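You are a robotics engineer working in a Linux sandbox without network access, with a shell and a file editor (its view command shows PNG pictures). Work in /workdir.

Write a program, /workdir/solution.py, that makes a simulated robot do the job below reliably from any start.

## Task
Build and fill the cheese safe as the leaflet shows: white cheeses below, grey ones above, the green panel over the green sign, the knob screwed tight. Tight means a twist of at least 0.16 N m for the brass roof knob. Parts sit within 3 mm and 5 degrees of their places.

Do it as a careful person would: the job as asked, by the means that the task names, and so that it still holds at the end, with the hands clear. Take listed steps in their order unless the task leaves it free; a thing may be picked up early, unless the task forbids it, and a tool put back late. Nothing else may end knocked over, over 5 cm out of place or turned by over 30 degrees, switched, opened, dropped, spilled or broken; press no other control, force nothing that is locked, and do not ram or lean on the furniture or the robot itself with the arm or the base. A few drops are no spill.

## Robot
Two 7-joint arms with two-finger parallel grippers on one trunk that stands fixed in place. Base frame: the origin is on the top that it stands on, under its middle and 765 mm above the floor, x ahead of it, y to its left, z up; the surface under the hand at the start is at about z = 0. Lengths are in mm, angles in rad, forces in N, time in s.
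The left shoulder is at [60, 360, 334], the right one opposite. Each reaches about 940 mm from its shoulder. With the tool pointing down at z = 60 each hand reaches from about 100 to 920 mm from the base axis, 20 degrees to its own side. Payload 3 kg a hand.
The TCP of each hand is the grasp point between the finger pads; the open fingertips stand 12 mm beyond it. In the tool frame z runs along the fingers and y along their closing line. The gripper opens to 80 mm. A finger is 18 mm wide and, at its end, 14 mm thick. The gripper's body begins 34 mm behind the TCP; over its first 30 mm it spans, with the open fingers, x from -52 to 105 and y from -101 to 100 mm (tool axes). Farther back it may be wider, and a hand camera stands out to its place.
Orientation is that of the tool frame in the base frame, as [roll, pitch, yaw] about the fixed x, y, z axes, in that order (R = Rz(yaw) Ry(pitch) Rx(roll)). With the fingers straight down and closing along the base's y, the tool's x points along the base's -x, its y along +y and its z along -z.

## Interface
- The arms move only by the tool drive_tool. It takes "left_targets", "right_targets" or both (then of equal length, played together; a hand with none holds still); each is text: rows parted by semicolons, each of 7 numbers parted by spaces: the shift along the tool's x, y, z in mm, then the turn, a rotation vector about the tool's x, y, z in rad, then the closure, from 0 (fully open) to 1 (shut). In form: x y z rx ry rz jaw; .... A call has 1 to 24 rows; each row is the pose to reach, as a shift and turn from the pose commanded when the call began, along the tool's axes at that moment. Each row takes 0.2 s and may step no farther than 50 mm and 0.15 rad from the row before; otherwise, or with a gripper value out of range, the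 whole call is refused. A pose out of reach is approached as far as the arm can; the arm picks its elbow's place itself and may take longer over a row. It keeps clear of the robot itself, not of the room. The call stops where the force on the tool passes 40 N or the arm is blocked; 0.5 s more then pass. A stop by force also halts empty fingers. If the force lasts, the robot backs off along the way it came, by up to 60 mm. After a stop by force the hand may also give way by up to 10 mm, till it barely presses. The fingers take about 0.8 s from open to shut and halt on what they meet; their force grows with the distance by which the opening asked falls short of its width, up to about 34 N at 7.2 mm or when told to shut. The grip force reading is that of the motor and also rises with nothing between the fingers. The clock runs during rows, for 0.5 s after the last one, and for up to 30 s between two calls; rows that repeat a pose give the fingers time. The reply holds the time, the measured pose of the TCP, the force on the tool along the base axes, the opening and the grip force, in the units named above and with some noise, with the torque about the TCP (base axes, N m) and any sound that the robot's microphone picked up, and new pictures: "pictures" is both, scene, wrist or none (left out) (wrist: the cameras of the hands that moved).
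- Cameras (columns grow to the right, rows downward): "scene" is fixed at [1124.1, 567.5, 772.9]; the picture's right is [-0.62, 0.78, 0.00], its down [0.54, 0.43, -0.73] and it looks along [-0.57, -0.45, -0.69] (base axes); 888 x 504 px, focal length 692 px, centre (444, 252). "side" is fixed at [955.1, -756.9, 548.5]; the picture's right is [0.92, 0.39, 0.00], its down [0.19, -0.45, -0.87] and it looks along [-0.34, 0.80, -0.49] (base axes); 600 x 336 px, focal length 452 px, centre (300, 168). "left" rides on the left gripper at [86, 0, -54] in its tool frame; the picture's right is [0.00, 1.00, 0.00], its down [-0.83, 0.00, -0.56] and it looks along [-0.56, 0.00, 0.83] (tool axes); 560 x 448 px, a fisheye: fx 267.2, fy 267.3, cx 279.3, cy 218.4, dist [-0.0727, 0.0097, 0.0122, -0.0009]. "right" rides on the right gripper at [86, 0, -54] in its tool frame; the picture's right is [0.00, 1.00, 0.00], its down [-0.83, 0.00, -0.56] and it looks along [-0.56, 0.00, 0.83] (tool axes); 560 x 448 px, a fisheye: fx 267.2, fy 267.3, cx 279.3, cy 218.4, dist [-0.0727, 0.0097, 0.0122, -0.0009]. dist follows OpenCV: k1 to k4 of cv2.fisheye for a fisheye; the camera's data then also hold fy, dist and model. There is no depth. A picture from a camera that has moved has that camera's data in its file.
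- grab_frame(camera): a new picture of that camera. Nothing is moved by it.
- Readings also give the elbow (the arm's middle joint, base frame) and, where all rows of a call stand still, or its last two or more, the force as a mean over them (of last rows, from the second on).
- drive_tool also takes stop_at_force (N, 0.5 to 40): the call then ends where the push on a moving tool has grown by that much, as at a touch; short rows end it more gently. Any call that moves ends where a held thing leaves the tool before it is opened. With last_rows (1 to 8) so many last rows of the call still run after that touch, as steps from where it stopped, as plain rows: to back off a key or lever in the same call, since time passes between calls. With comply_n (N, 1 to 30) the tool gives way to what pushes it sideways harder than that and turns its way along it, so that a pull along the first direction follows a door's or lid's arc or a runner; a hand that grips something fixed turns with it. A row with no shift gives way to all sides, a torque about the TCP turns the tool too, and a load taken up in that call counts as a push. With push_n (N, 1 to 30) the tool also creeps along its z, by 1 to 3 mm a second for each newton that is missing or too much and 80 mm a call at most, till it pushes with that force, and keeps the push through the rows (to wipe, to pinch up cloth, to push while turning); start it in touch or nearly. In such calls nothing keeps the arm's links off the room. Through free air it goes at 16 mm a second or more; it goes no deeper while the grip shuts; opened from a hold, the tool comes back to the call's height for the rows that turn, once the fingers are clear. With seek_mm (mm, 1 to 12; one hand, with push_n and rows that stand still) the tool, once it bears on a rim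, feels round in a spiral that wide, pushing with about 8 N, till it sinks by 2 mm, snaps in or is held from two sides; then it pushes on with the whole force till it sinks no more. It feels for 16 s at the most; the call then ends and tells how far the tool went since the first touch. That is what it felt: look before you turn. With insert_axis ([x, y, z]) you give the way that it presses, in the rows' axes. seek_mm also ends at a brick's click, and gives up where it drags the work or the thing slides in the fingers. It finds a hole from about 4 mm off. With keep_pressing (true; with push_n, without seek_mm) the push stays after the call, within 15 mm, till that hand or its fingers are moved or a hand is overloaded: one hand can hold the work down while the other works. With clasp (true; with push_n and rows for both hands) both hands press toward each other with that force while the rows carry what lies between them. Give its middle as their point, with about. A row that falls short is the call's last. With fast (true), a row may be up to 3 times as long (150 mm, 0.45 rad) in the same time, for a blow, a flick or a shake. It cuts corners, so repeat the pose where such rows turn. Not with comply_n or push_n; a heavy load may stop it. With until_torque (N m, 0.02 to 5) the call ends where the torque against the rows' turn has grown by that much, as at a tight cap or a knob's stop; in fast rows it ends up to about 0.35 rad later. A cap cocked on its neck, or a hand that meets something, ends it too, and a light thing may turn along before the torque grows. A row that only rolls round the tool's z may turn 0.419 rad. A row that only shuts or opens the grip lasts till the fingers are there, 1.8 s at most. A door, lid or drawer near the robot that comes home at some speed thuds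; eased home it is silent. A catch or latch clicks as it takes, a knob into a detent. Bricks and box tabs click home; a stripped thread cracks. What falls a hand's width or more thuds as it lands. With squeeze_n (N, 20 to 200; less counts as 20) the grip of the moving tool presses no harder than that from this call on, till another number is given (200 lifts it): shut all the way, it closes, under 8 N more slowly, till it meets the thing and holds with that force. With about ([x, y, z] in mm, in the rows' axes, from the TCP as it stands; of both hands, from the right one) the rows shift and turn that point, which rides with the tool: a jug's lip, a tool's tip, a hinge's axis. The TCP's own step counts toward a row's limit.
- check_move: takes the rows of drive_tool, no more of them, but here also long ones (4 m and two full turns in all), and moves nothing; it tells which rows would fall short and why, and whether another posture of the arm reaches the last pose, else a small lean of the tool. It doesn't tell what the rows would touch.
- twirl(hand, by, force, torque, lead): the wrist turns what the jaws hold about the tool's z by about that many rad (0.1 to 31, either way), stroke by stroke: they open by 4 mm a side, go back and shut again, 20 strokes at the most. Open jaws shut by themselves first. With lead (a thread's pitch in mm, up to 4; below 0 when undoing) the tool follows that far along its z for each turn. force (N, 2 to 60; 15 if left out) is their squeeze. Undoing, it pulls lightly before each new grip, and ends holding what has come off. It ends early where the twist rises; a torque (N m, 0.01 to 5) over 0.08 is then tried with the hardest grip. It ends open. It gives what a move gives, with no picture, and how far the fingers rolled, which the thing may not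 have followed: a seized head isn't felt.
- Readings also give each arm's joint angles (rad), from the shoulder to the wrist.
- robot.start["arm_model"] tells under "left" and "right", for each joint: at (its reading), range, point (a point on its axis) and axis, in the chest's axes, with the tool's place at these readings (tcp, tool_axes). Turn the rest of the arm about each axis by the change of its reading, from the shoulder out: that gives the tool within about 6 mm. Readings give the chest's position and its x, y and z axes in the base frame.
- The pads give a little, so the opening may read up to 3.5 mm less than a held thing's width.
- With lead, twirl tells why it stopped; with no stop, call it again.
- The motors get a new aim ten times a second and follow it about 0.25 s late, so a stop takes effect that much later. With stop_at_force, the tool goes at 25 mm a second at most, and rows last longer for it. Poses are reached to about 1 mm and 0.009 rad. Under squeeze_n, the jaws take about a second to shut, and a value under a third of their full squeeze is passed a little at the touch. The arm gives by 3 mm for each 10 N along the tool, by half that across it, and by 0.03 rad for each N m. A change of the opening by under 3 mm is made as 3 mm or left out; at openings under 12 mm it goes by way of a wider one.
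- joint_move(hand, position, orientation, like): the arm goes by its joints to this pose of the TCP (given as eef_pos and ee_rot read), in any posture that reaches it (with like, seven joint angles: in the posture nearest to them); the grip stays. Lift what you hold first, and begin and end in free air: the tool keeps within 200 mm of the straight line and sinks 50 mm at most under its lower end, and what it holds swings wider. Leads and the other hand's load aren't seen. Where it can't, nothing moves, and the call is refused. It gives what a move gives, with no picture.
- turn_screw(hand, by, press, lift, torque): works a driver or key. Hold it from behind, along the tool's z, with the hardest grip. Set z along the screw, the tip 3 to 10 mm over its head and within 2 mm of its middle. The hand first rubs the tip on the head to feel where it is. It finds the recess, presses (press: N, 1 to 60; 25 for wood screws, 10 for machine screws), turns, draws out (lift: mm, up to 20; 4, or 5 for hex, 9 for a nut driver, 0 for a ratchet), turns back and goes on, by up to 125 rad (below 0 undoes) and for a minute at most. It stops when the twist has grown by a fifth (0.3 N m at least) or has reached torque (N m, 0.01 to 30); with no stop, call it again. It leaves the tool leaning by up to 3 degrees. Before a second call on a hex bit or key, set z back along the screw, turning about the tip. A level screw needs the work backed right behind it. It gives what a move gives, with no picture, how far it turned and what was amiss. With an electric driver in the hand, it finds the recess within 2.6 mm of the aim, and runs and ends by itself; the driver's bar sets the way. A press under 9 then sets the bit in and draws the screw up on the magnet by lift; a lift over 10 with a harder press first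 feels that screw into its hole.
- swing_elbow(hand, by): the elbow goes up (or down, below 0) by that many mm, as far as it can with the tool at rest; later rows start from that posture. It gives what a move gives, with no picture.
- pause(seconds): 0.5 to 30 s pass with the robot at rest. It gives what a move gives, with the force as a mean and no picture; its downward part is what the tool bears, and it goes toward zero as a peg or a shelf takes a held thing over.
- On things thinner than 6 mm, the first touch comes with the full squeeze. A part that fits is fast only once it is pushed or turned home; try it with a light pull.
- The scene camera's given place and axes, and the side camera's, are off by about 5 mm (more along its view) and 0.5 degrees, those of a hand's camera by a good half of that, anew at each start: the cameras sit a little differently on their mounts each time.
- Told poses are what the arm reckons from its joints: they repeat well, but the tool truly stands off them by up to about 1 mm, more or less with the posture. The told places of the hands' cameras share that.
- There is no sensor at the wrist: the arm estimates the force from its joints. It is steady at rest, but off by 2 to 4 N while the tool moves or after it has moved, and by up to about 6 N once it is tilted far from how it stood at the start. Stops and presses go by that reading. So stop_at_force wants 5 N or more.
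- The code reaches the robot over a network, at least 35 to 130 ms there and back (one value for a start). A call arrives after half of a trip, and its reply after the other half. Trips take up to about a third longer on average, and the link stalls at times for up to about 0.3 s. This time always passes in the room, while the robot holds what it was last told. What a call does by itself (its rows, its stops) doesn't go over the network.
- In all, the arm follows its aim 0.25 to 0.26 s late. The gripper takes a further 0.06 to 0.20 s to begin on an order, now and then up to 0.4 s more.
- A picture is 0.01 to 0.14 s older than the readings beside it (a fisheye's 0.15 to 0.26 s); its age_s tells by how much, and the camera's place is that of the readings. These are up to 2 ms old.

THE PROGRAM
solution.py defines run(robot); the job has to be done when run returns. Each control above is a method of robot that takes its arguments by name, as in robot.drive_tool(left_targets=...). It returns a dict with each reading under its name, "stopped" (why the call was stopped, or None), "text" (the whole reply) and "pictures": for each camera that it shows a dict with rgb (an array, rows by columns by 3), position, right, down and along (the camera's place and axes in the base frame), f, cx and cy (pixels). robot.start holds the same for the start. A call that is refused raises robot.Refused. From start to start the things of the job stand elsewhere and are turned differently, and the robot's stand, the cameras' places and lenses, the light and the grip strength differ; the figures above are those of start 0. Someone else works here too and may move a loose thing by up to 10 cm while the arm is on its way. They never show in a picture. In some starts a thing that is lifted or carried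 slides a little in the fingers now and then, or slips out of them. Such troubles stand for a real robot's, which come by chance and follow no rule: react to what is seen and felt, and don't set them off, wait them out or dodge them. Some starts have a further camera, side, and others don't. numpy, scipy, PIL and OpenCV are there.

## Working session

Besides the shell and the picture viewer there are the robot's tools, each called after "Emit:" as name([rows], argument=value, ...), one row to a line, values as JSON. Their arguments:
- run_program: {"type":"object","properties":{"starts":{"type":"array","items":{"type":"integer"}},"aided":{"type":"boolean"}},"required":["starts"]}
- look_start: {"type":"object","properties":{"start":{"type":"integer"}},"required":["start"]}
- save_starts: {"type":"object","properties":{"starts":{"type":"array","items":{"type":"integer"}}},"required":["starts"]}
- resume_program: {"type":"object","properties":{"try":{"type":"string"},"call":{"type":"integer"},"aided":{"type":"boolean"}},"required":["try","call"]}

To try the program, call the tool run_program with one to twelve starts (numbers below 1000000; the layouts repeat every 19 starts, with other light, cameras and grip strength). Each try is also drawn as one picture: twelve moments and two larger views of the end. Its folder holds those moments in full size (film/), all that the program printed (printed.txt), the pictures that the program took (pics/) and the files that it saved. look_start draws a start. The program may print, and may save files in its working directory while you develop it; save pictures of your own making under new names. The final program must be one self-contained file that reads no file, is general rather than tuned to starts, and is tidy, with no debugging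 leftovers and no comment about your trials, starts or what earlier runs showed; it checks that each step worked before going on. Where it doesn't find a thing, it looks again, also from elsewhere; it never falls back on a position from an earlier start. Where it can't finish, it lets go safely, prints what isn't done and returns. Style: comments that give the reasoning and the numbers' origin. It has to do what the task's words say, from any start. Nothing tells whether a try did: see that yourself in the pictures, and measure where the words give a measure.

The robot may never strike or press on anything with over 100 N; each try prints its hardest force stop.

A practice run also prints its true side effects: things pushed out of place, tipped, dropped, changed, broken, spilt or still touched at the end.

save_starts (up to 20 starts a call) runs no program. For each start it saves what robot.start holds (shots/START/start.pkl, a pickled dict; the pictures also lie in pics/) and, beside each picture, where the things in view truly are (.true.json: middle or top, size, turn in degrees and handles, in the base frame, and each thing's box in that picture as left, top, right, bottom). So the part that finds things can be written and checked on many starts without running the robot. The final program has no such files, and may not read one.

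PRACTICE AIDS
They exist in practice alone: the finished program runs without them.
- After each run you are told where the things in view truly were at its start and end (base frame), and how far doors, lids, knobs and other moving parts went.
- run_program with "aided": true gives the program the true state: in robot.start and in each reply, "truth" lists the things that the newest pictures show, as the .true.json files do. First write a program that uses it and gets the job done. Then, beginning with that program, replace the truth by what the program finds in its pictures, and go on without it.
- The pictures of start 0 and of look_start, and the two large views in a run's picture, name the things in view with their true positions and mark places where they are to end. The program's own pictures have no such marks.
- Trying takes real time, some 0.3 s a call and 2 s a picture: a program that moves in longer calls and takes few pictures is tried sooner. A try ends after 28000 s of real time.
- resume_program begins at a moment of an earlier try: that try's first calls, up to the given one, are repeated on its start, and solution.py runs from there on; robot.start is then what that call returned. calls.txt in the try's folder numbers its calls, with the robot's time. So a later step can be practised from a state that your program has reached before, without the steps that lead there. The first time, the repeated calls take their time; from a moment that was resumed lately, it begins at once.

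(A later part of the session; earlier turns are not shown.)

```bash
cd /workdir && cat src/e_arm.py src/f_scene.py
```

```text
# ---------------------------------------------------------------- the arms

class Trouble(Exception):
    """A step went otherwise than planned."""


class Arm:
    """One arm: its readings, the pose last commanded, and the ways to move it."""

    # From the arm model: the upper arm, the forearm and the angle of its crank, the way from
    # the wrist across to the last link, and from there down to the TCP.
    UPPER, LOWER, CRANK, WRIST, FLANGE = 326.6, 392.8, 0.21, 88.0, 207.0

    def __init__(self, robot, name):
        self.robot, self.name = robot, name
        start = robot.start
        model = start["arm_model"][name]
        self.shoulder = start["chest position"] + np.array(model["point"][1]) @ np.array(start["chest axes"])
        self.side = np.sign(self.shoulder[1])
        self.roll_range = np.array(model["range"][6]) * np.sign(np.dot(model["axis"][6], model["tool_axes"][2]))
        self.held, self.in_hand, self.width = None, None, 0.0
        self.note(start)
        self.aim, self.jaw = self.pose, max(0.0, 1 - self.opening / 80)
        self.mount = inv(self.pose) @ camera_pose(start["pictures"][name])

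    def note(self, reply):
        self.pose = shift(*reply[self.name + "_eef_pos"])
        self.pose[:3, :3] = Rotation.from_euler("xyz", reply[self.name + "_ee_rot"]).as_matrix()
        self.opening = reply[self.name + "_opening"]
        self.force = np.array(reply[self.name + "_wrist_force"], float)
        self.reply = reply
        if self.held:
            self.held.pose = self.pose @ self.in_hand

    def posture(self, T):
        """The wrist, the forearm's way, and the way from wrist to last link, with the elbow up."""
        axis = T[:3, 2]
        flange = T[:3, 3] - self.FLANGE * axis
        forearm = (flange - self.shoulder) * [1, 1, 0]
        for _ in range(3):
            out = unit(forearm - axis * (forearm @ axis))
            wrist = flange - self.WRIST * out
            far, line = np.linalg.norm(wrist - self.shoulder), unit(wrist - self.shoulder)
            bend = np.arccos(min(1, (far ** 2 + self.LOWER ** 2 - self.UPPER ** 2) / (2 * far * self.LOWER)))
            bend += self.CRANK
            forearm = np.cos(bend) * line + np.sin(bend) * unit(line * line[2] - UP)
        return wrist, forearm, out

    def roll(self, T):
        """The last joint's angle about the tool's z; it is 0 with the camera on the wrist's side."""
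        back, middle = -self.posture(T)[2], self.roll_range.mean()
        return middle + wrap(np.arctan2(np.cross(back, T[:3, 0]) @ T[:3, 2], back @ T[:3, 0]) - middle)

    def strain(self, T):
        """0 for an easy pose; 1 where the arm is stretched or folded, or its wrist at an end."""
        wrist, forearm, out = self.posture(T)
        far = np.linalg.norm(wrist - self.shoulder)
        spare = np.ptp(self.roll_range) / 2 - abs(self.roll(T) - self.roll_range.mean())
        spare -= 0.12 + 0.2 * tilt_of(T @ turn(x=np.pi))
        return max(0.0, (far - 640) / 68, (300 - far) / 70, 1 - spare / 0.4, (0.4 - forearm @ out) / 0.3)

    def legs(self, A, B):
        """Poses from A to B that turn the way round which the last joint allows."""
        first, last = self.roll(A), self.roll(B)
        count = int(abs(last - first) / 1.2) + 1
        poses = [A]
        for share in np.arange(1, count) / count:
            axis = unit((1 - share) * A[:3, 2] + share * B[:3, 2])
            T = shift(*((1 - share) * A[:3, 3] + share * B[:3, 3]))
            T[:3, 2] = axis
            back = -self.posture(T)[2]
            T[:3, 0], T[:3, 1] = back, np.cross(axis, back)
            poses.append(T @ turn(z=(1 - share) * first + share * last))
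        return poses + [B]

    def line(self, A, B, step=45.0, swing=0.13):
        """Poses on the way from A to B, at most step mm and swing rad apart."""
        poses, legs = [], self.legs(A, B)
        for P, Q in zip(legs, legs[1:]):
            far, angle = apart(P, Q)
            count = int(max(far / step, angle / swing)) + 1
            poses += [between(P, Q, (k + 1) / count) for k in range(count)]
        return poses

    def drive(self, poses, **options):
        """One call. Returns why it stopped, or None."""
        back = inv(self.aim)
        rows = [np.r_[(back @ T)[:3, 3], rotvec(back @ T), self.jaw] for T in poses]
        text = "; ".join(" ".join("%.4f" % value for value in row) for row in rows)
        reply = self.robot.drive_tool(**{self.name + "_targets": text}, **options)
        self.note(reply)
        far, angle = apart(self.pose, poses[-1])
        if reply["stopped"]: log('      stop:', reply["stopped"][:150], 'short', delta(poses[-1], self.pose), 'F', self.force, 'T', reply[self.name + '_wrist_torque'], reply.get('sound', ''))  #D
        # After a stop the robot's aim is where the tool is.
        self.aim = self.pose if reply["stopped"] or far > 4 or angle > 0.03 else poses[-1]
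        if self.has_lost():
            raise Trouble("the %s slipped out of the fingers" % self.held.name)
        return reply["stopped"]

    def has_lost(self):
        return self.held is not None and self.jaw == 1 and self.opening < self.width - 3

    def follow(self, poses, look=False, **options):
        """Any number of poses, in calls that each turn by less than half a turn."""
        for k in range(0, len(poses), 22):
            if look and k + 22 >= len(poses):
                options["pictures"] = "wrist"
            stopped = self.drive(poses[k:k + 22], **options)
            if stopped:
                return stopped
        return None

    def move(self, *goals, step=45.0, look=False):
        """Through free air; each goal is repeated, so that no corner is cut.

        With look, it returns the view from the last one. The arm follows 0.25 s late and the
        picture is as much older again, so two more rows stand still.
        """
        poses = []
        for A, B in zip((self.aim,) + goals, goals):
            poses += self.line(A, B, step) + [B]
        stopped = self.follow(poses + [goals[-1]] * 2 * look, look)
        far, angle = apart(self.pose, goals[-1])
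        if stopped or far > 6 or angle > 0.05:
            raise Trouble("the %s arm did not arrive (%s)" % (self.name, stopped or "out of reach"))
        return self.view() if look else None

    def swing(self):
        """The angle by which the elbow has strayed from its highest place."""
        line = unit(self.posture(self.pose)[0] - self.shoulder)
        elbow = self.reply[self.name + "_elbow"] - self.shoulder
        return np.arccos(np.clip(unit(np.cross(line, elbow)) @ unit(np.cross(line, UP)), -1, 1))

    def raise_elbow(self):
        """Clearances are reckoned with the elbow up, but a leaning tool draws it aside."""
        if self.swing() > 0.25:
            was = self.swing(), self.reply['clock'], self.pose  #D
            self.note(self.robot.swing_elbow(hand=self.name, by=300))
            log('      elbow %.2f -> %.2f in %.1f s' % (was[0], self.swing(), self.reply['clock'] - was[1]), delta(was[2], self.pose), 'aim', delta(self.aim, self.pose), self.reply['stopped'], np.round(self.reply[self.name + '_joint angles'], 1))  #D

    def feel(self, goal, force, step=5.0):
        """Go slowly toward the goal; True if a touch ended it."""
        return bool(self.follow(self.line(self.aim, goal, step), stop_at_force=force))

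    def grip(self, opening, **options):
        self.jaw = float(np.clip(1 - opening / 80, 0, 1))
        return self.drive([self.aim], **options)

    def settle(self, goal, tip, within):
        """Bring the point tip (tool axes) to where the goal puts it, sideways within so many mm.

        The joints stick: a step under 1 mm does nothing. So the tool backs off and creeps in
        again, each time aiming beside the goal by what it missed the time before.
        """
        bias = np.zeros(3)
        for _ in range(5):
            aim = shift(*bias) @ goal
            away = unit(self.shoulder * [1, 1, 0] - goal[:3, 3] * [1, 1, 0])
            away = 4 * (away + np.cross(UP, away) + 1.4 * UP)
            creep = [shift(*away * share) @ aim for share in (1, 0.6, 0.3, 0.15, 0, 0)]
            if self.follow(self.line(self.aim, creep[0], 20) + creep):
                raise Trouble("the %s hand met something" % self.name)
            miss = carry(goal, tip) - carry(self.pose, tip)
            if np.hypot(*miss[:2]) < within:
                break
            bias += 0.7 * miss

    def twirl(self, by, torque):
        """Screw with the knob's pitch of 1 mm. Returns the angle rolled and whether the twist was reached."""
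        reply = self.robot.twirl(hand=self.name, by=by, force=20, torque=torque, lead=np.sign(by))
        self.note(reply)
        self.aim, self.jaw = self.pose, 1 - self.opening / 80
        log('  twirl', reply["fingers rolled"], reply["stopped"], self.pose[:3, 3], self.force, self.opening)  #D
        return abs(reply["fingers rolled"]), "torque" in (reply["stopped"] or "")

    def look(self):
        self.drive([self.aim] * 2, pictures="wrist")
        return self.view()

    def view(self):
        view = View(self.reply["pictures"][self.name], self.name, self.pose @ self.mount)
        view.tool = self.pose
        view.blockers = [(HAND[:2], self.pose)] + [(FINGER, self.pose @ T) for T in finger_poses(self.opening)]
        return view


def camera_pose(picture):
    T = shift(*picture["position"])
    T[:3, :3] = Rotation.from_matrix(np.array([picture[k] for k in ("right", "down", "along")]).T).as_matrix()
    return T


# ---------------------------------------------------------------- what stands where

AREA = np.array([[170.0, -520.0], [800.0, 540.0]])      # the piece of the table that the hands can serve
FLAT = leeway(5, 0.02, 1e-4, 0.05)
LOOSE = leeway(5, 3, 0.08, 0.1)
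WIDE = 5, 3, 2, 1.2, 0.8        # sigmas that catch a pose some 10 px off
# Of a thing that is there, a picture confirms 55 to 95 % of the edges; elsewhere 10 to 40 %.
SEEN = 0.45
DISC = at_height(np.vstack([polygon(7, 6), polygon(14, 12)]), 0)
CHEESE_FACES = np.vstack([DISC, DISC + [0, 0, 22]])


def redness(log_rgb):
    return log_rgb[..., 0] - log_rgb[..., 2]


def greenness(log_rgb):
    return log_rgb[..., 1] - log_rgb[..., 0]


def skin_of(solids, gap):
    return np.vstack([solid.skin(gap) for solid in solids])


HAND_SKIN, FINGER_SKIN = skin_of(HAND, 8), skin_of(FINGER, 4)
BALL = unit(box(-1, 1, -1, 1, -1, 1).skin(0.3))


def gap_to(points, things):
    """The least distance from the points to the things and the table; 40 stands for far."""
    gap = min(40.0, points[:, 2].min())
    for thing in things:
        local = carry(inv(thing.pose), points)
        low, high = thing.shape.bounds
        local = local[((local > low - max(gap, 0)) & (local < high + max(gap, 0))).all(1)]
        if len(local):
            gap = min(gap, thing.shape.distance(local).min())
    return gap


def hand_points(arm, T, opening):
    """Points on the fingers, the hand, the last link and the wrist, with the tool at T."""
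    parts = [carry(T @ F, FINGER_SKIN) for F in finger_poses(opening)] + [carry(T, HAND_SKIN)]
    # The last link is 45 mm in radius with a bulge to 92 mm.
    parts += [carry(T, BALL * [92, 92, 45] - [0, 0, 150]), carry(T, BALL * 60 - [0, 0, arm.FLANGE + 25])]
    # The forearm comes to the wrist from its left. The radii include 12 mm for the elbow's swing.
    wrist, forearm, out = arm.posture(T)
    left = np.cross(out, T[:3, 2])
    for back, aside, radius in ((0, 0, 68), (0, 82, 64), (95, 80, 55), (185, 40, 65), (270, 0, 72)):
        parts.append(wrist - back * forearm + aside * left + radius * BALL)
    return np.vstack(parts)


def inside(points, spots):
    """How far each spot lies inside the outline round the points, seen from above."""
    hull = cv2.convexHull(points[:, :2].astype(np.float32))
    return np.array([cv2.pointPolygonTest(hull, (float(x), float(y)), True) for x, y in spots])


class Scene:
    """The things on the table, as the pictures last showed them."""

    def __init__(self):
        self.base = Thing(BASE, np.eye(4))
        self.things, self.wood = [], None

    def parts(self, *shapes):
        return [t for t in self.things if t.shape in shapes]

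    def built(self):
        return [t for t in self.things if t.seat is not None]

    def loose(self):
        return [t for t in self.parts(*KIT) if t.seat is None]

    def missing(self):
        return [shape for shape, count in KIT.items() if len(self.parts(shape)) < count]

    # ------------------------------------------------------------ following known things

    def put_base(self, pose):
        self.base.pose = pose
        for part in self.built():
            part.pose = pose @ part.seat

    def refine_safe(self, views, slack, sigmas=(3, 2, 1.2, 0.8)):
        """Fit the base together with all that is built on it; returns the share confirmed."""
        self.put_base(shift(*self.base.pose[:2, 3]) @ turn(z=yaw_of(self.base.pose)))
        views = best_views(views, self.base, self.things) if len(views) > 4 else views
        fit(views, {self.base: slack}, self.things, sigmas, riders=self.built())
        shares = np.array([support(views, t, self.things) for t in [self.base] + self.built()])
        return shares[:, 0] @ shares[:, 1] / (shares[:, 1].sum() + 3)

    def refine(self, views, thing, slack, sigmas=(3, 2, 1.2, 0.8)):
        """Fit one thing; returns the share of its edges that the pictures then confirm."""
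        things = [t for t in self.things if t is not thing] + [thing]
        views = best_views(views, thing, things)
        if thing.shape is CHEESE:
            slack = slack * [1, 1, 1, 1, 1, 1e-3]       # its spin does not show
        if views:
            fit(views, {thing: slack}, things, sigmas)
        return support(views, thing, things)[0] if views else 0.0

    def trial(self, view, thing, pose, slack):
        """The share and the pose that a fit from this pose would give; the thing stays as it is."""
        kept, thing.pose = thing.pose, pose
        result = self.refine([view], thing, slack, WIDE), thing.pose
        thing.pose = kept
        return result

    def level(self, thing):
        """Set a thing flat on the table or a tray if its fit is that near to it."""
        up = thing.pose[2, :3]
        axis = np.eye(3)[np.argmax(np.abs(up))] * np.sign(up[np.argmax(np.abs(up))])
        flat = nudged(thing.pose, np.r_[0, 0, 0, np.cross(thing.pose[:3, :3] @ axis, UP)], thing.pivot)
        heights = carry(flat, thing.shape.skin)[:, 2]
        floor = min((0, TRAY_TOP), key=lambda z: abs(z - heights.min()))
        thing.flat = np.abs(thing.skin[:, 2] - heights).max() < 2.0 and abs(floor - heights.min()) < 2.2
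        if thing.flat:
            thing.pose = shift(z=floor - heights.min()) @ flat

    def forget_moved(self, views, held):
        """Fit all that is in view anew, and forget what is no longer in its place."""
        for thing in self.loose() + self.parts(RACK, TRAY):
            if thing is not held and support(views, thing, self.things)[1] > 10:
                if self.refine(views, thing, LOOSE if thing.shape in KIT else FLAT, WIDE) < SEEN:
                    log('   gone:', thing.name, show(thing.pose))  #D
                    self.things.remove(thing)
                self.level(thing)

    # ------------------------------------------------------------ finding things

    def find_base(self, views):
        """The base is sought with all that is built on it."""
        known, old = self.base in self.things, self.base.pose
        if known and self.refine_safe(views, FLAT, WIDE) > SEEN:
            return
        self.things += [] if known else [self.base]
        rated = []
        for score, pose in Chart(views, *AREA).candidates(BASE, np.eye(4), 0, 6):
            self.put_base(min((pose @ T for T in BASE.twins), key=lambda T: apart(T, old)[1]))
            rated.append((self.refine_safe(views, FLAT), score, self.base.pose))
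        share, score, pose = max(rated, key=lambda c: c[0] + c[1])
        self.put_base(pose if share > SEEN else old)
        if share <= SEEN:
            raise Trouble("the base was not found")

    def face_sign(self, views):
        """Turn the base's model so that its -y side is the one with the green sign."""
        patch = np.array([[x, -85.6, BASE_TOP] for x in np.linspace(-30, 30, 9)])
        front, back = (greenness(colour(views, self.base, patch * [1, s, 1], self.things)) for s in (1, -1))
        if not abs(front - back) > 0.15:
            raise Trouble("the green sign was not found")
        if back > front:
            self.put_base(self.base.pose @ turn(z=np.pi))

    def find_leaflet(self, views):
        """The leaflet is paler than the table: seek the pose with the most of that along its rim."""
        rim = [(y, 0, 0, 1) for y in np.linspace(-190, 190, 14)]
        rim += [(212 * s, z, -s, 0) for s in (-1, 1) for z in np.linspace(20, 280, 10)]
        rim = np.array(rim)
        tints = [cv2.GaussianBlur(redness(np.log(v.rgb.clip(4))), (0, 0), 2) for v in views]

        def contrast(poses, inset):
            spots = [carry(LEAFLET_LEAN, np.c_[0 * rim[:, 0], rim[:, :2] + s * inset * rim[:, 2:]]) for s in (1, -1)]
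            points = np.array([carry(T, np.vstack(spots)) for T in poses])
            total = 0.0
            for view, tint in zip(views, tints):
                uv, seen = view.project(points)
                within, beyond = np.split(view.sample(tint, uv), 2, axis=1)
                seen = np.logical_and(*np.split(seen & (uv[..., 1] < view.centre[1] + 60), 2, axis=1))
                total = total + (seen * (beyond - within).clip(-0.5, 0.5)).sum(1)
            return total

        # It stands between the robot and the base.
        best = np.array([self.base.pose[0, 3] - 190, 20.0, 0.0])
        for reach, count, inset in (((150, 180, 0.5), 13, 18), ((25, 30, 0.1), 9, 7)):
            grid = np.array(list(itertools.product(*(np.linspace(b - r, b + r, count) for b, r in zip(best, reach)))))
            best = grid[np.argmax(contrast([shift(x, y) @ turn(z=a) for x, y, a in grid], inset))]
        leaflet = Thing(LEAFLET, shift(*best[:2]) @ turn(z=best[2]))
        if self.refine(views, leaflet, leeway(6, 0.02, 1e-4, 0.03)) < 0.3:
            raise Trouble("the leaflet was not found")
        self.things.append(leaflet)

    def find_parts(self, views, margin, step):
        """Seek what is missing: first in the holders and in the seat that was to be filled,
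        then all over; large things first, since they hide and mimic small ones."""
        chart = Chart(views, AREA[0] - margin, AREA[1] + margin, self.parts(LEAFLET))
        if not self.parts(RACK):
            self.find(chart, RACK, 1, floors=(0,), slack=FLAT)
        places = [(step.shape, self.base.pose @ step.seat)] if self.parts(*KIT) else []
        for rack, x in itertools.product(self.parts(RACK), HOLDER_PLACES):
            places.append((POST, rack.pose @ shift(x, POST_ROW, TRAY_TOP)))
            places.append((PANEL, rack.pose @ shift(x, PANEL_ROW, TRAY_TOP) @ turn(z=np.pi / 2)))
        self.find_at(views, places)
        for shape in self.missing():
            self.find(chart, shape, KIT[shape] - len(self.parts(shape)))
        if not self.parts(TRAY):
            self.find(chart, TRAY, 1, floors=(0,), slack=FLAT)

    def find(self, chart, shape, count, rests=(np.eye(4),), floors=(0, TRAY_TOP), slack=LOOSE):
        """Add the things of this shape that the chart shows best; there may be fewer than count."""
        known = self.parts(shape)
        poses = [c for rest in rests for floor in floors
                 for c in chart.candidates(shape, rest, floor, count + len(known) + 4)]
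        fresh = [c for c in poses if all(np.linalg.norm(carry(c[1], shape.pivot) - t.pivot) > 15 for t in known)]
        rated = []
        for score, pose in sorted(fresh, key=lambda c: -c[0])[:2 * count + 6]:
            thing = Thing(shape, pose)
            share = self.refine(chart.views, thing, slack)
            if share > SEEN and self.plausible(chart.views, thing):
                rated.append((share + score, thing))
        for rating, thing in sorted(rated, key=lambda c: -c[0]):
            if len(self.parts(shape)) < len(known) + count and not self.overlaps(thing):
                self.level(thing)
                self.things.append(thing)
                log('   found', thing.name, show(thing.pose), '%.2f' % rating)  #D

    def find_at(self, views, places):
        """Try these (shape, pose); all at once, since they hide one another."""
        guesses = [Thing(shape, pose) for shape, pose in places if shape in self.missing()]
        guesses = [thing for thing in guesses if not self.overlaps(thing)]
        self.things += guesses
        shares = [self.refine(views, thing, leeway(3, 0.02, 0.02, 0.05)) for thing in guesses]
        for share, thing in sorted(zip(shares, guesses), key=lambda c: c[0]):
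            if share < 0.55 or len(self.parts(thing.shape)) > KIT[thing.shape] or not self.plausible(views, thing):
                self.things.remove(thing)
            self.level(thing)
        if guesses: log('   tried', np.round(shares, 2))  #D

    def plausible(self, views, thing):
        """Round wooden things have a cheese's outline, but a cheese has next to no colour."""
        if thing.shape is not CHEESE:
            return True
        return redness(colour(views, thing, CHEESE_FACES, self.things + [thing])) < redness(self.wood) - 0.15

    def overlaps(self, thing):
        """Whether a thing would share its room with a known one."""
        if thing.shape not in KIT:
            return gap_to(thing.skin + 4 * UP, self.parts(RACK, TRAY, BASE)) < -2.5
        return gap_to(thing.skin + 4 * UP, self.parts(*KIT, BASE, LEAFLET)) < -2.5 or any(
            np.linalg.norm(t.pivot - thing.pivot) < 15 for t in self.parts(thing.shape))

    def sort_colours(self, views):
        """Of four cheeses the two brighter ones are white; of four panels the greenest is green."""
        rails = np.array([[x, y, z] for x in np.linspace(-55, 55, 9) for y, z in ((-3, 87), (3, 87), (0, 94))])
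        kinds = ((CHEESE, ["grey cheese"] * 2 + ["white cheese"] * 2, CHEESE_FACES, np.mean),
                 (PANEL, ["plain panel"] * 3 + ["green panel"], rails, greenness))
        for shape, names, spots, measure in kinds:
            new = [t for t in self.parts(shape) if t.name not in names]
            for thing in self.parts(shape):
                if thing not in new:
                    names.remove(thing.name)
            if len(new) == len(names):
                new.sort(key=lambda t: measure(colour(views, t, spots, self.things)))
                for thing, name in zip(new, names):
                    thing.name = name

    def free_spots(self, part):
        """Level places where a part could stand, the roomiest first."""
        radius = np.hypot(*part.shape.skin[:, :2].T).max()
        spots = np.mgrid[AREA[0, 0]:AREA[1, 0]:20, AREA[0, 1]:AREA[1, 1]:20].reshape(2, -1).T
        others = [t for t in self.things if t is not part and t.shape is not TRAY]
        room = np.min([-inside(t.skin, spots) for t in others], 0) - radius
        tray = np.max([inside(t.skin, spots) for t in self.parts(TRAY)] + [np.full(len(spots), -np.inf)], 0)
        # Between the robot's foot and the things that stand on it, the table is sure to be there.
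        table = inside(np.vstack([t.skin for t in self.parts(BASE, RACK, TRAY)] + [np.zeros(3)]), spots)
        on_tray = tray > 0.7 * radius + 4
        usable = (room > 12) & (on_tray | (tray < -radius - 8) & (table > radius))
        worth = np.minimum(room, 70) - 0.03 * np.linalg.norm(spots - part.pivot[:2], axis=1)
        return [shift(*spots[k], TRAY_TOP * on_tray[k]) for k in np.argsort(-worth) if usable[k]]
```

```bash
cd /workdir && sed -n 1,270p src/g_job.py
```

```text
# ---------------------------------------------------------------- the job

class Step:
    """One part's place. seat: in the base's axes; entry: how far above it the part first
    meets its guide; play: how far beside the middle it still goes in."""

    def __init__(self, name, seat, entry, play):
        self.name, self.seat, self.entry, self.play, self.done = name, seat, entry, play, False
        self.shape = next(shape for shape in KIT if name.endswith(shape.name))


def leaflet_steps():
    """The leaflet's pictures 2 to 10; its first one is the base, which lies ready."""
    dish, shelf = BASE_TOP - RECESS_DEPTH, BASE_TOP - SLOT_DEPTH
    roof = BASE_TOP + PANEL_HEIGHT - LIP_DEPTH
    rings = (-RING_PLACE, RING_PLACE)
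    steps = [Step("dish", shift(z=dish), RECESS_DEPTH, 0.6)]
    steps += [Step("white cheese", shift(x, 0, dish + DISH_PLATE), 4, 2.0) for x in rings]
    steps += [Step("shelf", shift(z=shelf), SLOT_DEPTH, 0.5)]
    steps += [Step("grey cheese", shift(x, 0, shelf + SHELF_PLATE), 4, 2.0) for x in rings]
    steps += [Step("post", shift(x, y, BASE_TOP - SOCKET_DEPTH), SOCKET_DEPTH, 0.3)
              for x, y in rectangle(2 * POST_PLACE, 2 * POST_PLACE)]
    steps += [Step("plain panel" if k < 4 else "green panel", turn(z=k * np.pi / 2) @ shift(0, -POST_PLACE, BASE_TOP),
                   PANEL_HEIGHT, 0.5) for k in (1, 2, 3, 4)]
    steps += [Step("roof", shift(z=roof), LIP_DEPTH, 0.9)]
    return steps + [Step("knob", shift(z=roof + BLOCK_TOP), STUD_TOP - BLOCK_TOP, 0.6)]


class Grasp:
    """A way to take a part: the tool's pose in the part's axes, and the opening to come with."""

    def __init__(self, arm, part, hold, width, opening):
        self.arm, self.part, self.hold, self.width, self.opening = arm, part, hold, width, opening

    def pose(self, above=0.0):
        """The tool's pose, or that so far back on the way in, which runs along the pads."""
        T = self.part.pose @ self.hold
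        return shift(*above * unit(UP - T[:3, 1] * T[2, 1])) @ T


class Job:
    def __init__(self, robot):
        self.robot, self.scene, self.steps = robot, Scene(), leaflet_steps()
        self.left, self.right = Arm(robot, "left"), Arm(robot, "right")
        self.arms = self.left, self.right
        self.surveys, self.unsure = 0, True
        self.chances = 0                    # tries left to set the held part in as it is held
        self.trying, self.failed = [], []   # poses of the hand: being tried, and tried in vain

    # ------------------------------------------------------------ getting about

    def other(self, arm):
        return self.right if arm is self.left else self.left

    def room(self, arm, T, opening):
        """The gap between the hand at T, with what it holds, and everything else."""
        things = [t for t in self.scene.things if t is not arm.held]
        points = hand_points(arm, T, opening)
        if arm.held:
            points = np.vstack([points, carry(T @ arm.in_hand, arm.held.shape.skin)])
        return gap_to(points, things + [Thing(ARM, self.other(arm).pose)])

    def travel(self, arm, goal, look=False):
        """Up, across and down, no higher than is needed to pass everything by 14 mm."""
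        start, opening = arm.aim, max(arm.opening, 80 * (1 - arm.jaw))
        ends = min(self.room(arm, start, opening), self.room(arm, goal, opening))

        def raised(T, height):
            T = shift(z=max(0, height - T[2, 3])) @ T
            inward = unit((arm.shoulder - T[:3, 3]) * [1, 1, 0])
            # High up the arm reaches less far.
            return min((shift(*inward * d) @ T for d in range(0, 81, 20)), key=lambda P: max(arm.strain(P), 0.9))

        def free(A, B, gap):
            return all(self.room(arm, T, opening) > gap for T in arm.line(A, B, 15, 0.1))

        for height in np.arange(min(start[2, 3], goal[2, 3]), 420, 15):
            A, B = (raised(T, height) if T[2, 3] < height else T for T in (start, goal))
            if free(A, B, 14) and free(start, A, min(ends, 3) - 1) and free(B, goal, min(ends, 3) - 1):
                stops = [T for T in (A, B) if T is not start and T is not goal]
                pace = 32 if arm.held else 45
                if B is not goal:
                    arm.move(*stops, step=pace)
                    arm.raise_elbow()
                    return arm.move(goal, step=pace, look=look)
                arm.move(*stops, goal, step=pace)
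                arm.raise_elbow()
                return arm.look() if look else None
        raise Trouble("there is no free way for the %s hand" % arm.name)

    def park(self, arm, wide=False):
        """Over its own side of the table, or wide of it."""
        rest = (shift(300, arm.side * 680, 330) if wide else shift(430, arm.side * 420, 300)) @ hand_down()
        if apart(arm.aim, rest)[0] > 5:
            self.travel(arm, rest)

    def begin(self, arm, T):
        """The other hand makes way for work at T."""
        self.trying = [(arm, T)]
        self.park(self.other(arm), wide=arm.side * T[1, 3] < -120)

    def back_off(self, arm):
        """After a trouble: empty fingers let go of whatever they caught, and the hand rises."""
        if arm.has_lost():
            self.scene.things.remove(arm.held)
            arm.held = None
        if not arm.held and arm.jaw == 1:
            arm.grip(arm.opening + 10)
        if arm.pose[2, 3] < 240:
            arm.feel(shift(z=50) @ arm.aim, 15, step=10)

    # ------------------------------------------------------------ finding the kit

    def look_from(self, arm, eye, yaw, pitch):
        """The view, in a list, with the camera at eye; an empty list if that is out of reach."""
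        T = hand_down(yaw, pitch)
        T = shift(*(np.array(eye, float) - T[:3, :3] @ arm.mount[:3, 3])) @ T
        if arm.strain(T) >= 1:
            return []
        view = self.travel(arm, T, look=True)
        view.blockers.append((ARM.solids, self.other(arm).pose))
        return [view]

    def overview(self):
        """Steep pictures of the whole table, from well above the leaflet's top edge.
        Each time they are taken from other places."""
        dx, dy, dyaw = ((0, 0, 0), (60, 50, 0.5), (-30, -60, -0.5))[self.surveys % 3]
        self.surveys += 1
        views = []
        for arm, eyes in ((self.right, ((560, -20, 380, 0), (400, -60, 400, 0), (430, -280, 350, 0), (600, -280, 350, 0))),
                          (self.left, ((600, 340, 370, 0), (380, 380, 380, 0), (500, 170, 370, 1.5)))):
            if not arm.held:
                self.park(self.other(arm), wide=bool(self.other(arm).held))
                arm.jaw = 0.0
                for x, y, z, yaw in eyes:
                    views += self.look_from(arm, (x + dx, y + dy, z), yaw + dyaw, 0.35)
        return views

    def calibrate(self, views):
        """Each hand looks at the base from three sides; only the true mounts make these agree."""
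        base, close = self.scene.base, []
        for arm in self.arms:
            self.park(self.other(arm))
            for yaw in -arm.side * np.array([0, 0.5, 1]) * np.pi:
                close += self.look_from(arm, base.pivot + turn(z=yaw)[:3, :3] @ [-110, 0, 200], yaw, 0)
        views += close
        errors = {arm.name: np.eye(4) for arm in self.arms}
        fit(views, {base: FLAT}, self.scene.things, (6, 4, 3, 2, 1.2, 0.8), mounts=errors)
        log('   calib', [round(support([v], base, self.scene.things)[0], 2) for v in close])  #D
        if min(support([view], base, self.scene.things)[0] for view in close) < SEEN:
            raise Trouble("the views of the base do not agree")
        for arm in self.arms:
            arm.mount = arm.mount @ errors[arm.name]

    def survey(self):
        """Look over the table and bring the scene up to date."""
        scene, margin = self.scene, 80 * (self.surveys > 0)
        views = self.overview()
        scene.find_base(views)
        if not scene.parts(LEAFLET):
            scene.find_leaflet(views)
        if scene.wood is None:
            self.calibrate(views)
            scene.face_sign(views)
            scene.wood = colour(views, scene.base, np.vstack([DISC + [x, 0, BASE_TOP] for x in (-75, 75)]), scene.things)
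        scene.forget_moved(views, self.left.held or self.right.held)
        scene.find_parts(views, margin, next(step for step in self.steps if not step.done))
        scene.sort_colours(views)

    def take_stock(self):
        for arm in self.arms:
            self.back_off(arm)
        for _ in range(3):
            self.survey()
            if not self.scene.missing():
                break
        self.unsure = False

    # ------------------------------------------------------------ choosing a grasp

    def effort(self, arm, poses, opening, ignored, least=1.5):
        """What speaks against these poses of the hand, or infinity."""
        strain = max(arm.strain(T) for T in poses)
        if strain >= 1:
            return np.inf
        gap, things = 40, [t for t in self.scene.things if t not in ignored]
        for T in poses:
            gap = min(gap, gap_to(hand_points(arm, T, opening), things))
            if gap < least:
                return np.inf
        failures = sum(who is arm and np.all(np.less(apart(T, poses[0]), (15, 0.3))) for who, T in self.failed)
        return 8 * strain ** 2 + 0.12 * max(0, 7 - gap) ** 2 + 8 * failures

    def set_downs(self, arm, step, part, hold, width, least=1.5):
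        """The seats, among those that look alike, where this hold suits: (effort, seat)."""
        options = [(np.inf, step.seat)]
        for twin in part.shape.twins:
            T = self.scene.base.pose @ step.seat @ twin @ hold
            # The knob can be screwed only along the tool's own axis.
            if T[2, 2] < (-0.998 if part.shape is KNOB else -0.4):
                poses = [shift(z=z) @ T for z in (0, 15, step.entry + 30)]
                options.append((self.effort(arm, poses, width + 10, [part], least), step.seat @ twin))
        return options

    def plan(self, parts, step=None, without=()):
        """The easiest grasp of any of these parts that also suits the step's place, or None.
        The things in without are taken to be gone."""
        ways = []
        for part, arm in itertools.product(parts, self.arms):
            for (kind, (hold, width, cost)), twin in itertools.product(enumerate(part.shape.grasps), part.shape.twins):
                for spare, extra in ((16, 0), (9, 4)):
                    grasp = Grasp(arm, part, twin @ hold, width, width + spare)
                    T = grasp.pose()
                    if T[2, 2] < -0.4 and arm.strain(T) < 1:
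                        ease = cost + extra + 6 * tilt_of(T @ turn(x=np.pi)) + 0.4 * abs(arm.roll(T) - 0.6 * arm.side)
                        ways.append((ease + 4 * (arm.side * (part.pivot[1] - self.scene.base.pivot[1]) < 0), kind, grasp))
        best, least, ends = None, np.inf, {}
        for ease, kind, grasp in sorted(ways, key=lambda way: way[0]):
            arm, part = grasp.arm, grasp.part
            if step and ease < least:
                if (arm, kind) not in ends:
                    ends[arm, kind] = min(c for c, _ in self.set_downs(arm, step, part, grasp.hold, grasp.width))
                ease += ends[arm, kind]
            if ease < least:
                ease += self.effort(arm, [grasp.pose(z) for z in (0, 15, 35, 60, 90)], grasp.opening, [part, *without])
            if ease < least:
                best, least = grasp, ease
        if best and not without: log('plan', best.part.name, step and 'for seat', best.arm.name, show(best.part.pose), 'hand', show(best.pose() @ inv(hand_down()))[-22:], 'open', best.opening, 'cost %.1f' % least)  #D
        return best

    def plan_room(self, parts):
        """No part can be taken so as to suit its place. The grasp to move one of them
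        into the open instead, or else what is in its way, the steadiest thing first."""
        def topples(thing):
            size = thing.shape.bounds[1] - thing.shape.bounds[0]
            return size[2] / size[:2].min()

        grasp = self.plan(parts)
        near = [t for t in self.scene.loose() if t not in parts
                and min(np.linalg.norm((t.pivot - p.pivot)[:2]) for p in parts) < 150]
        groups = [group for count in (1, 2, 3) for group in itertools.combinations(near, count)]
        for group in sorted(groups, key=lambda group: sum(3 + topples(t) for t in group)):
            if not grasp and self.plan(parts, without=group):
                grasp = self.plan(sorted(group, key=topples)[:1]) or self.plan(group)
        return grasp

    # ------------------------------------------------------------ taking a part

    def sight(self, part, views, slack, before=0.0):
        """Fit the part. Someone may have moved it, or a neighbour, since the look before,
        so the newest view has to bear them out by itself. Returns the share confirmed."""
        scene, view = self.scene, views[-1]
        old = part.pose  #D
        scene.refine(views, part, slack, WIDE)
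        share = scene.trial(view, part, part.pose, leeway(1, 0.02, 1e-4, 0.02))[0]
        log('  look %.2f' % share, delta(old, part.pose))  #D
        if share < max(SEEN, 0.7 * before):
            raise Trouble("the %s is not where it was" % part.name)
        for thing in scene.loose():
            if thing is not part and not thing.doubted and np.linalg.norm(thing.pivot - part.pivot) < 260:
                if support([view], thing, scene.things)[1] > 20 and scene.trial(view, thing, thing.pose, FLAT)[0] < 0.35:
                    thing.doubted = True
                    raise Trouble("a %s nearby is not where it was" % thing.name)
        return share

    def pick(self, grasp):
        arm, part = grasp.arm, grasp.part
        self.begin(arm, grasp.pose())
        arm.jaw = 1 - grasp.opening / 80
        # The lower look is taken with the fingertips 12 mm over the part's top.
```

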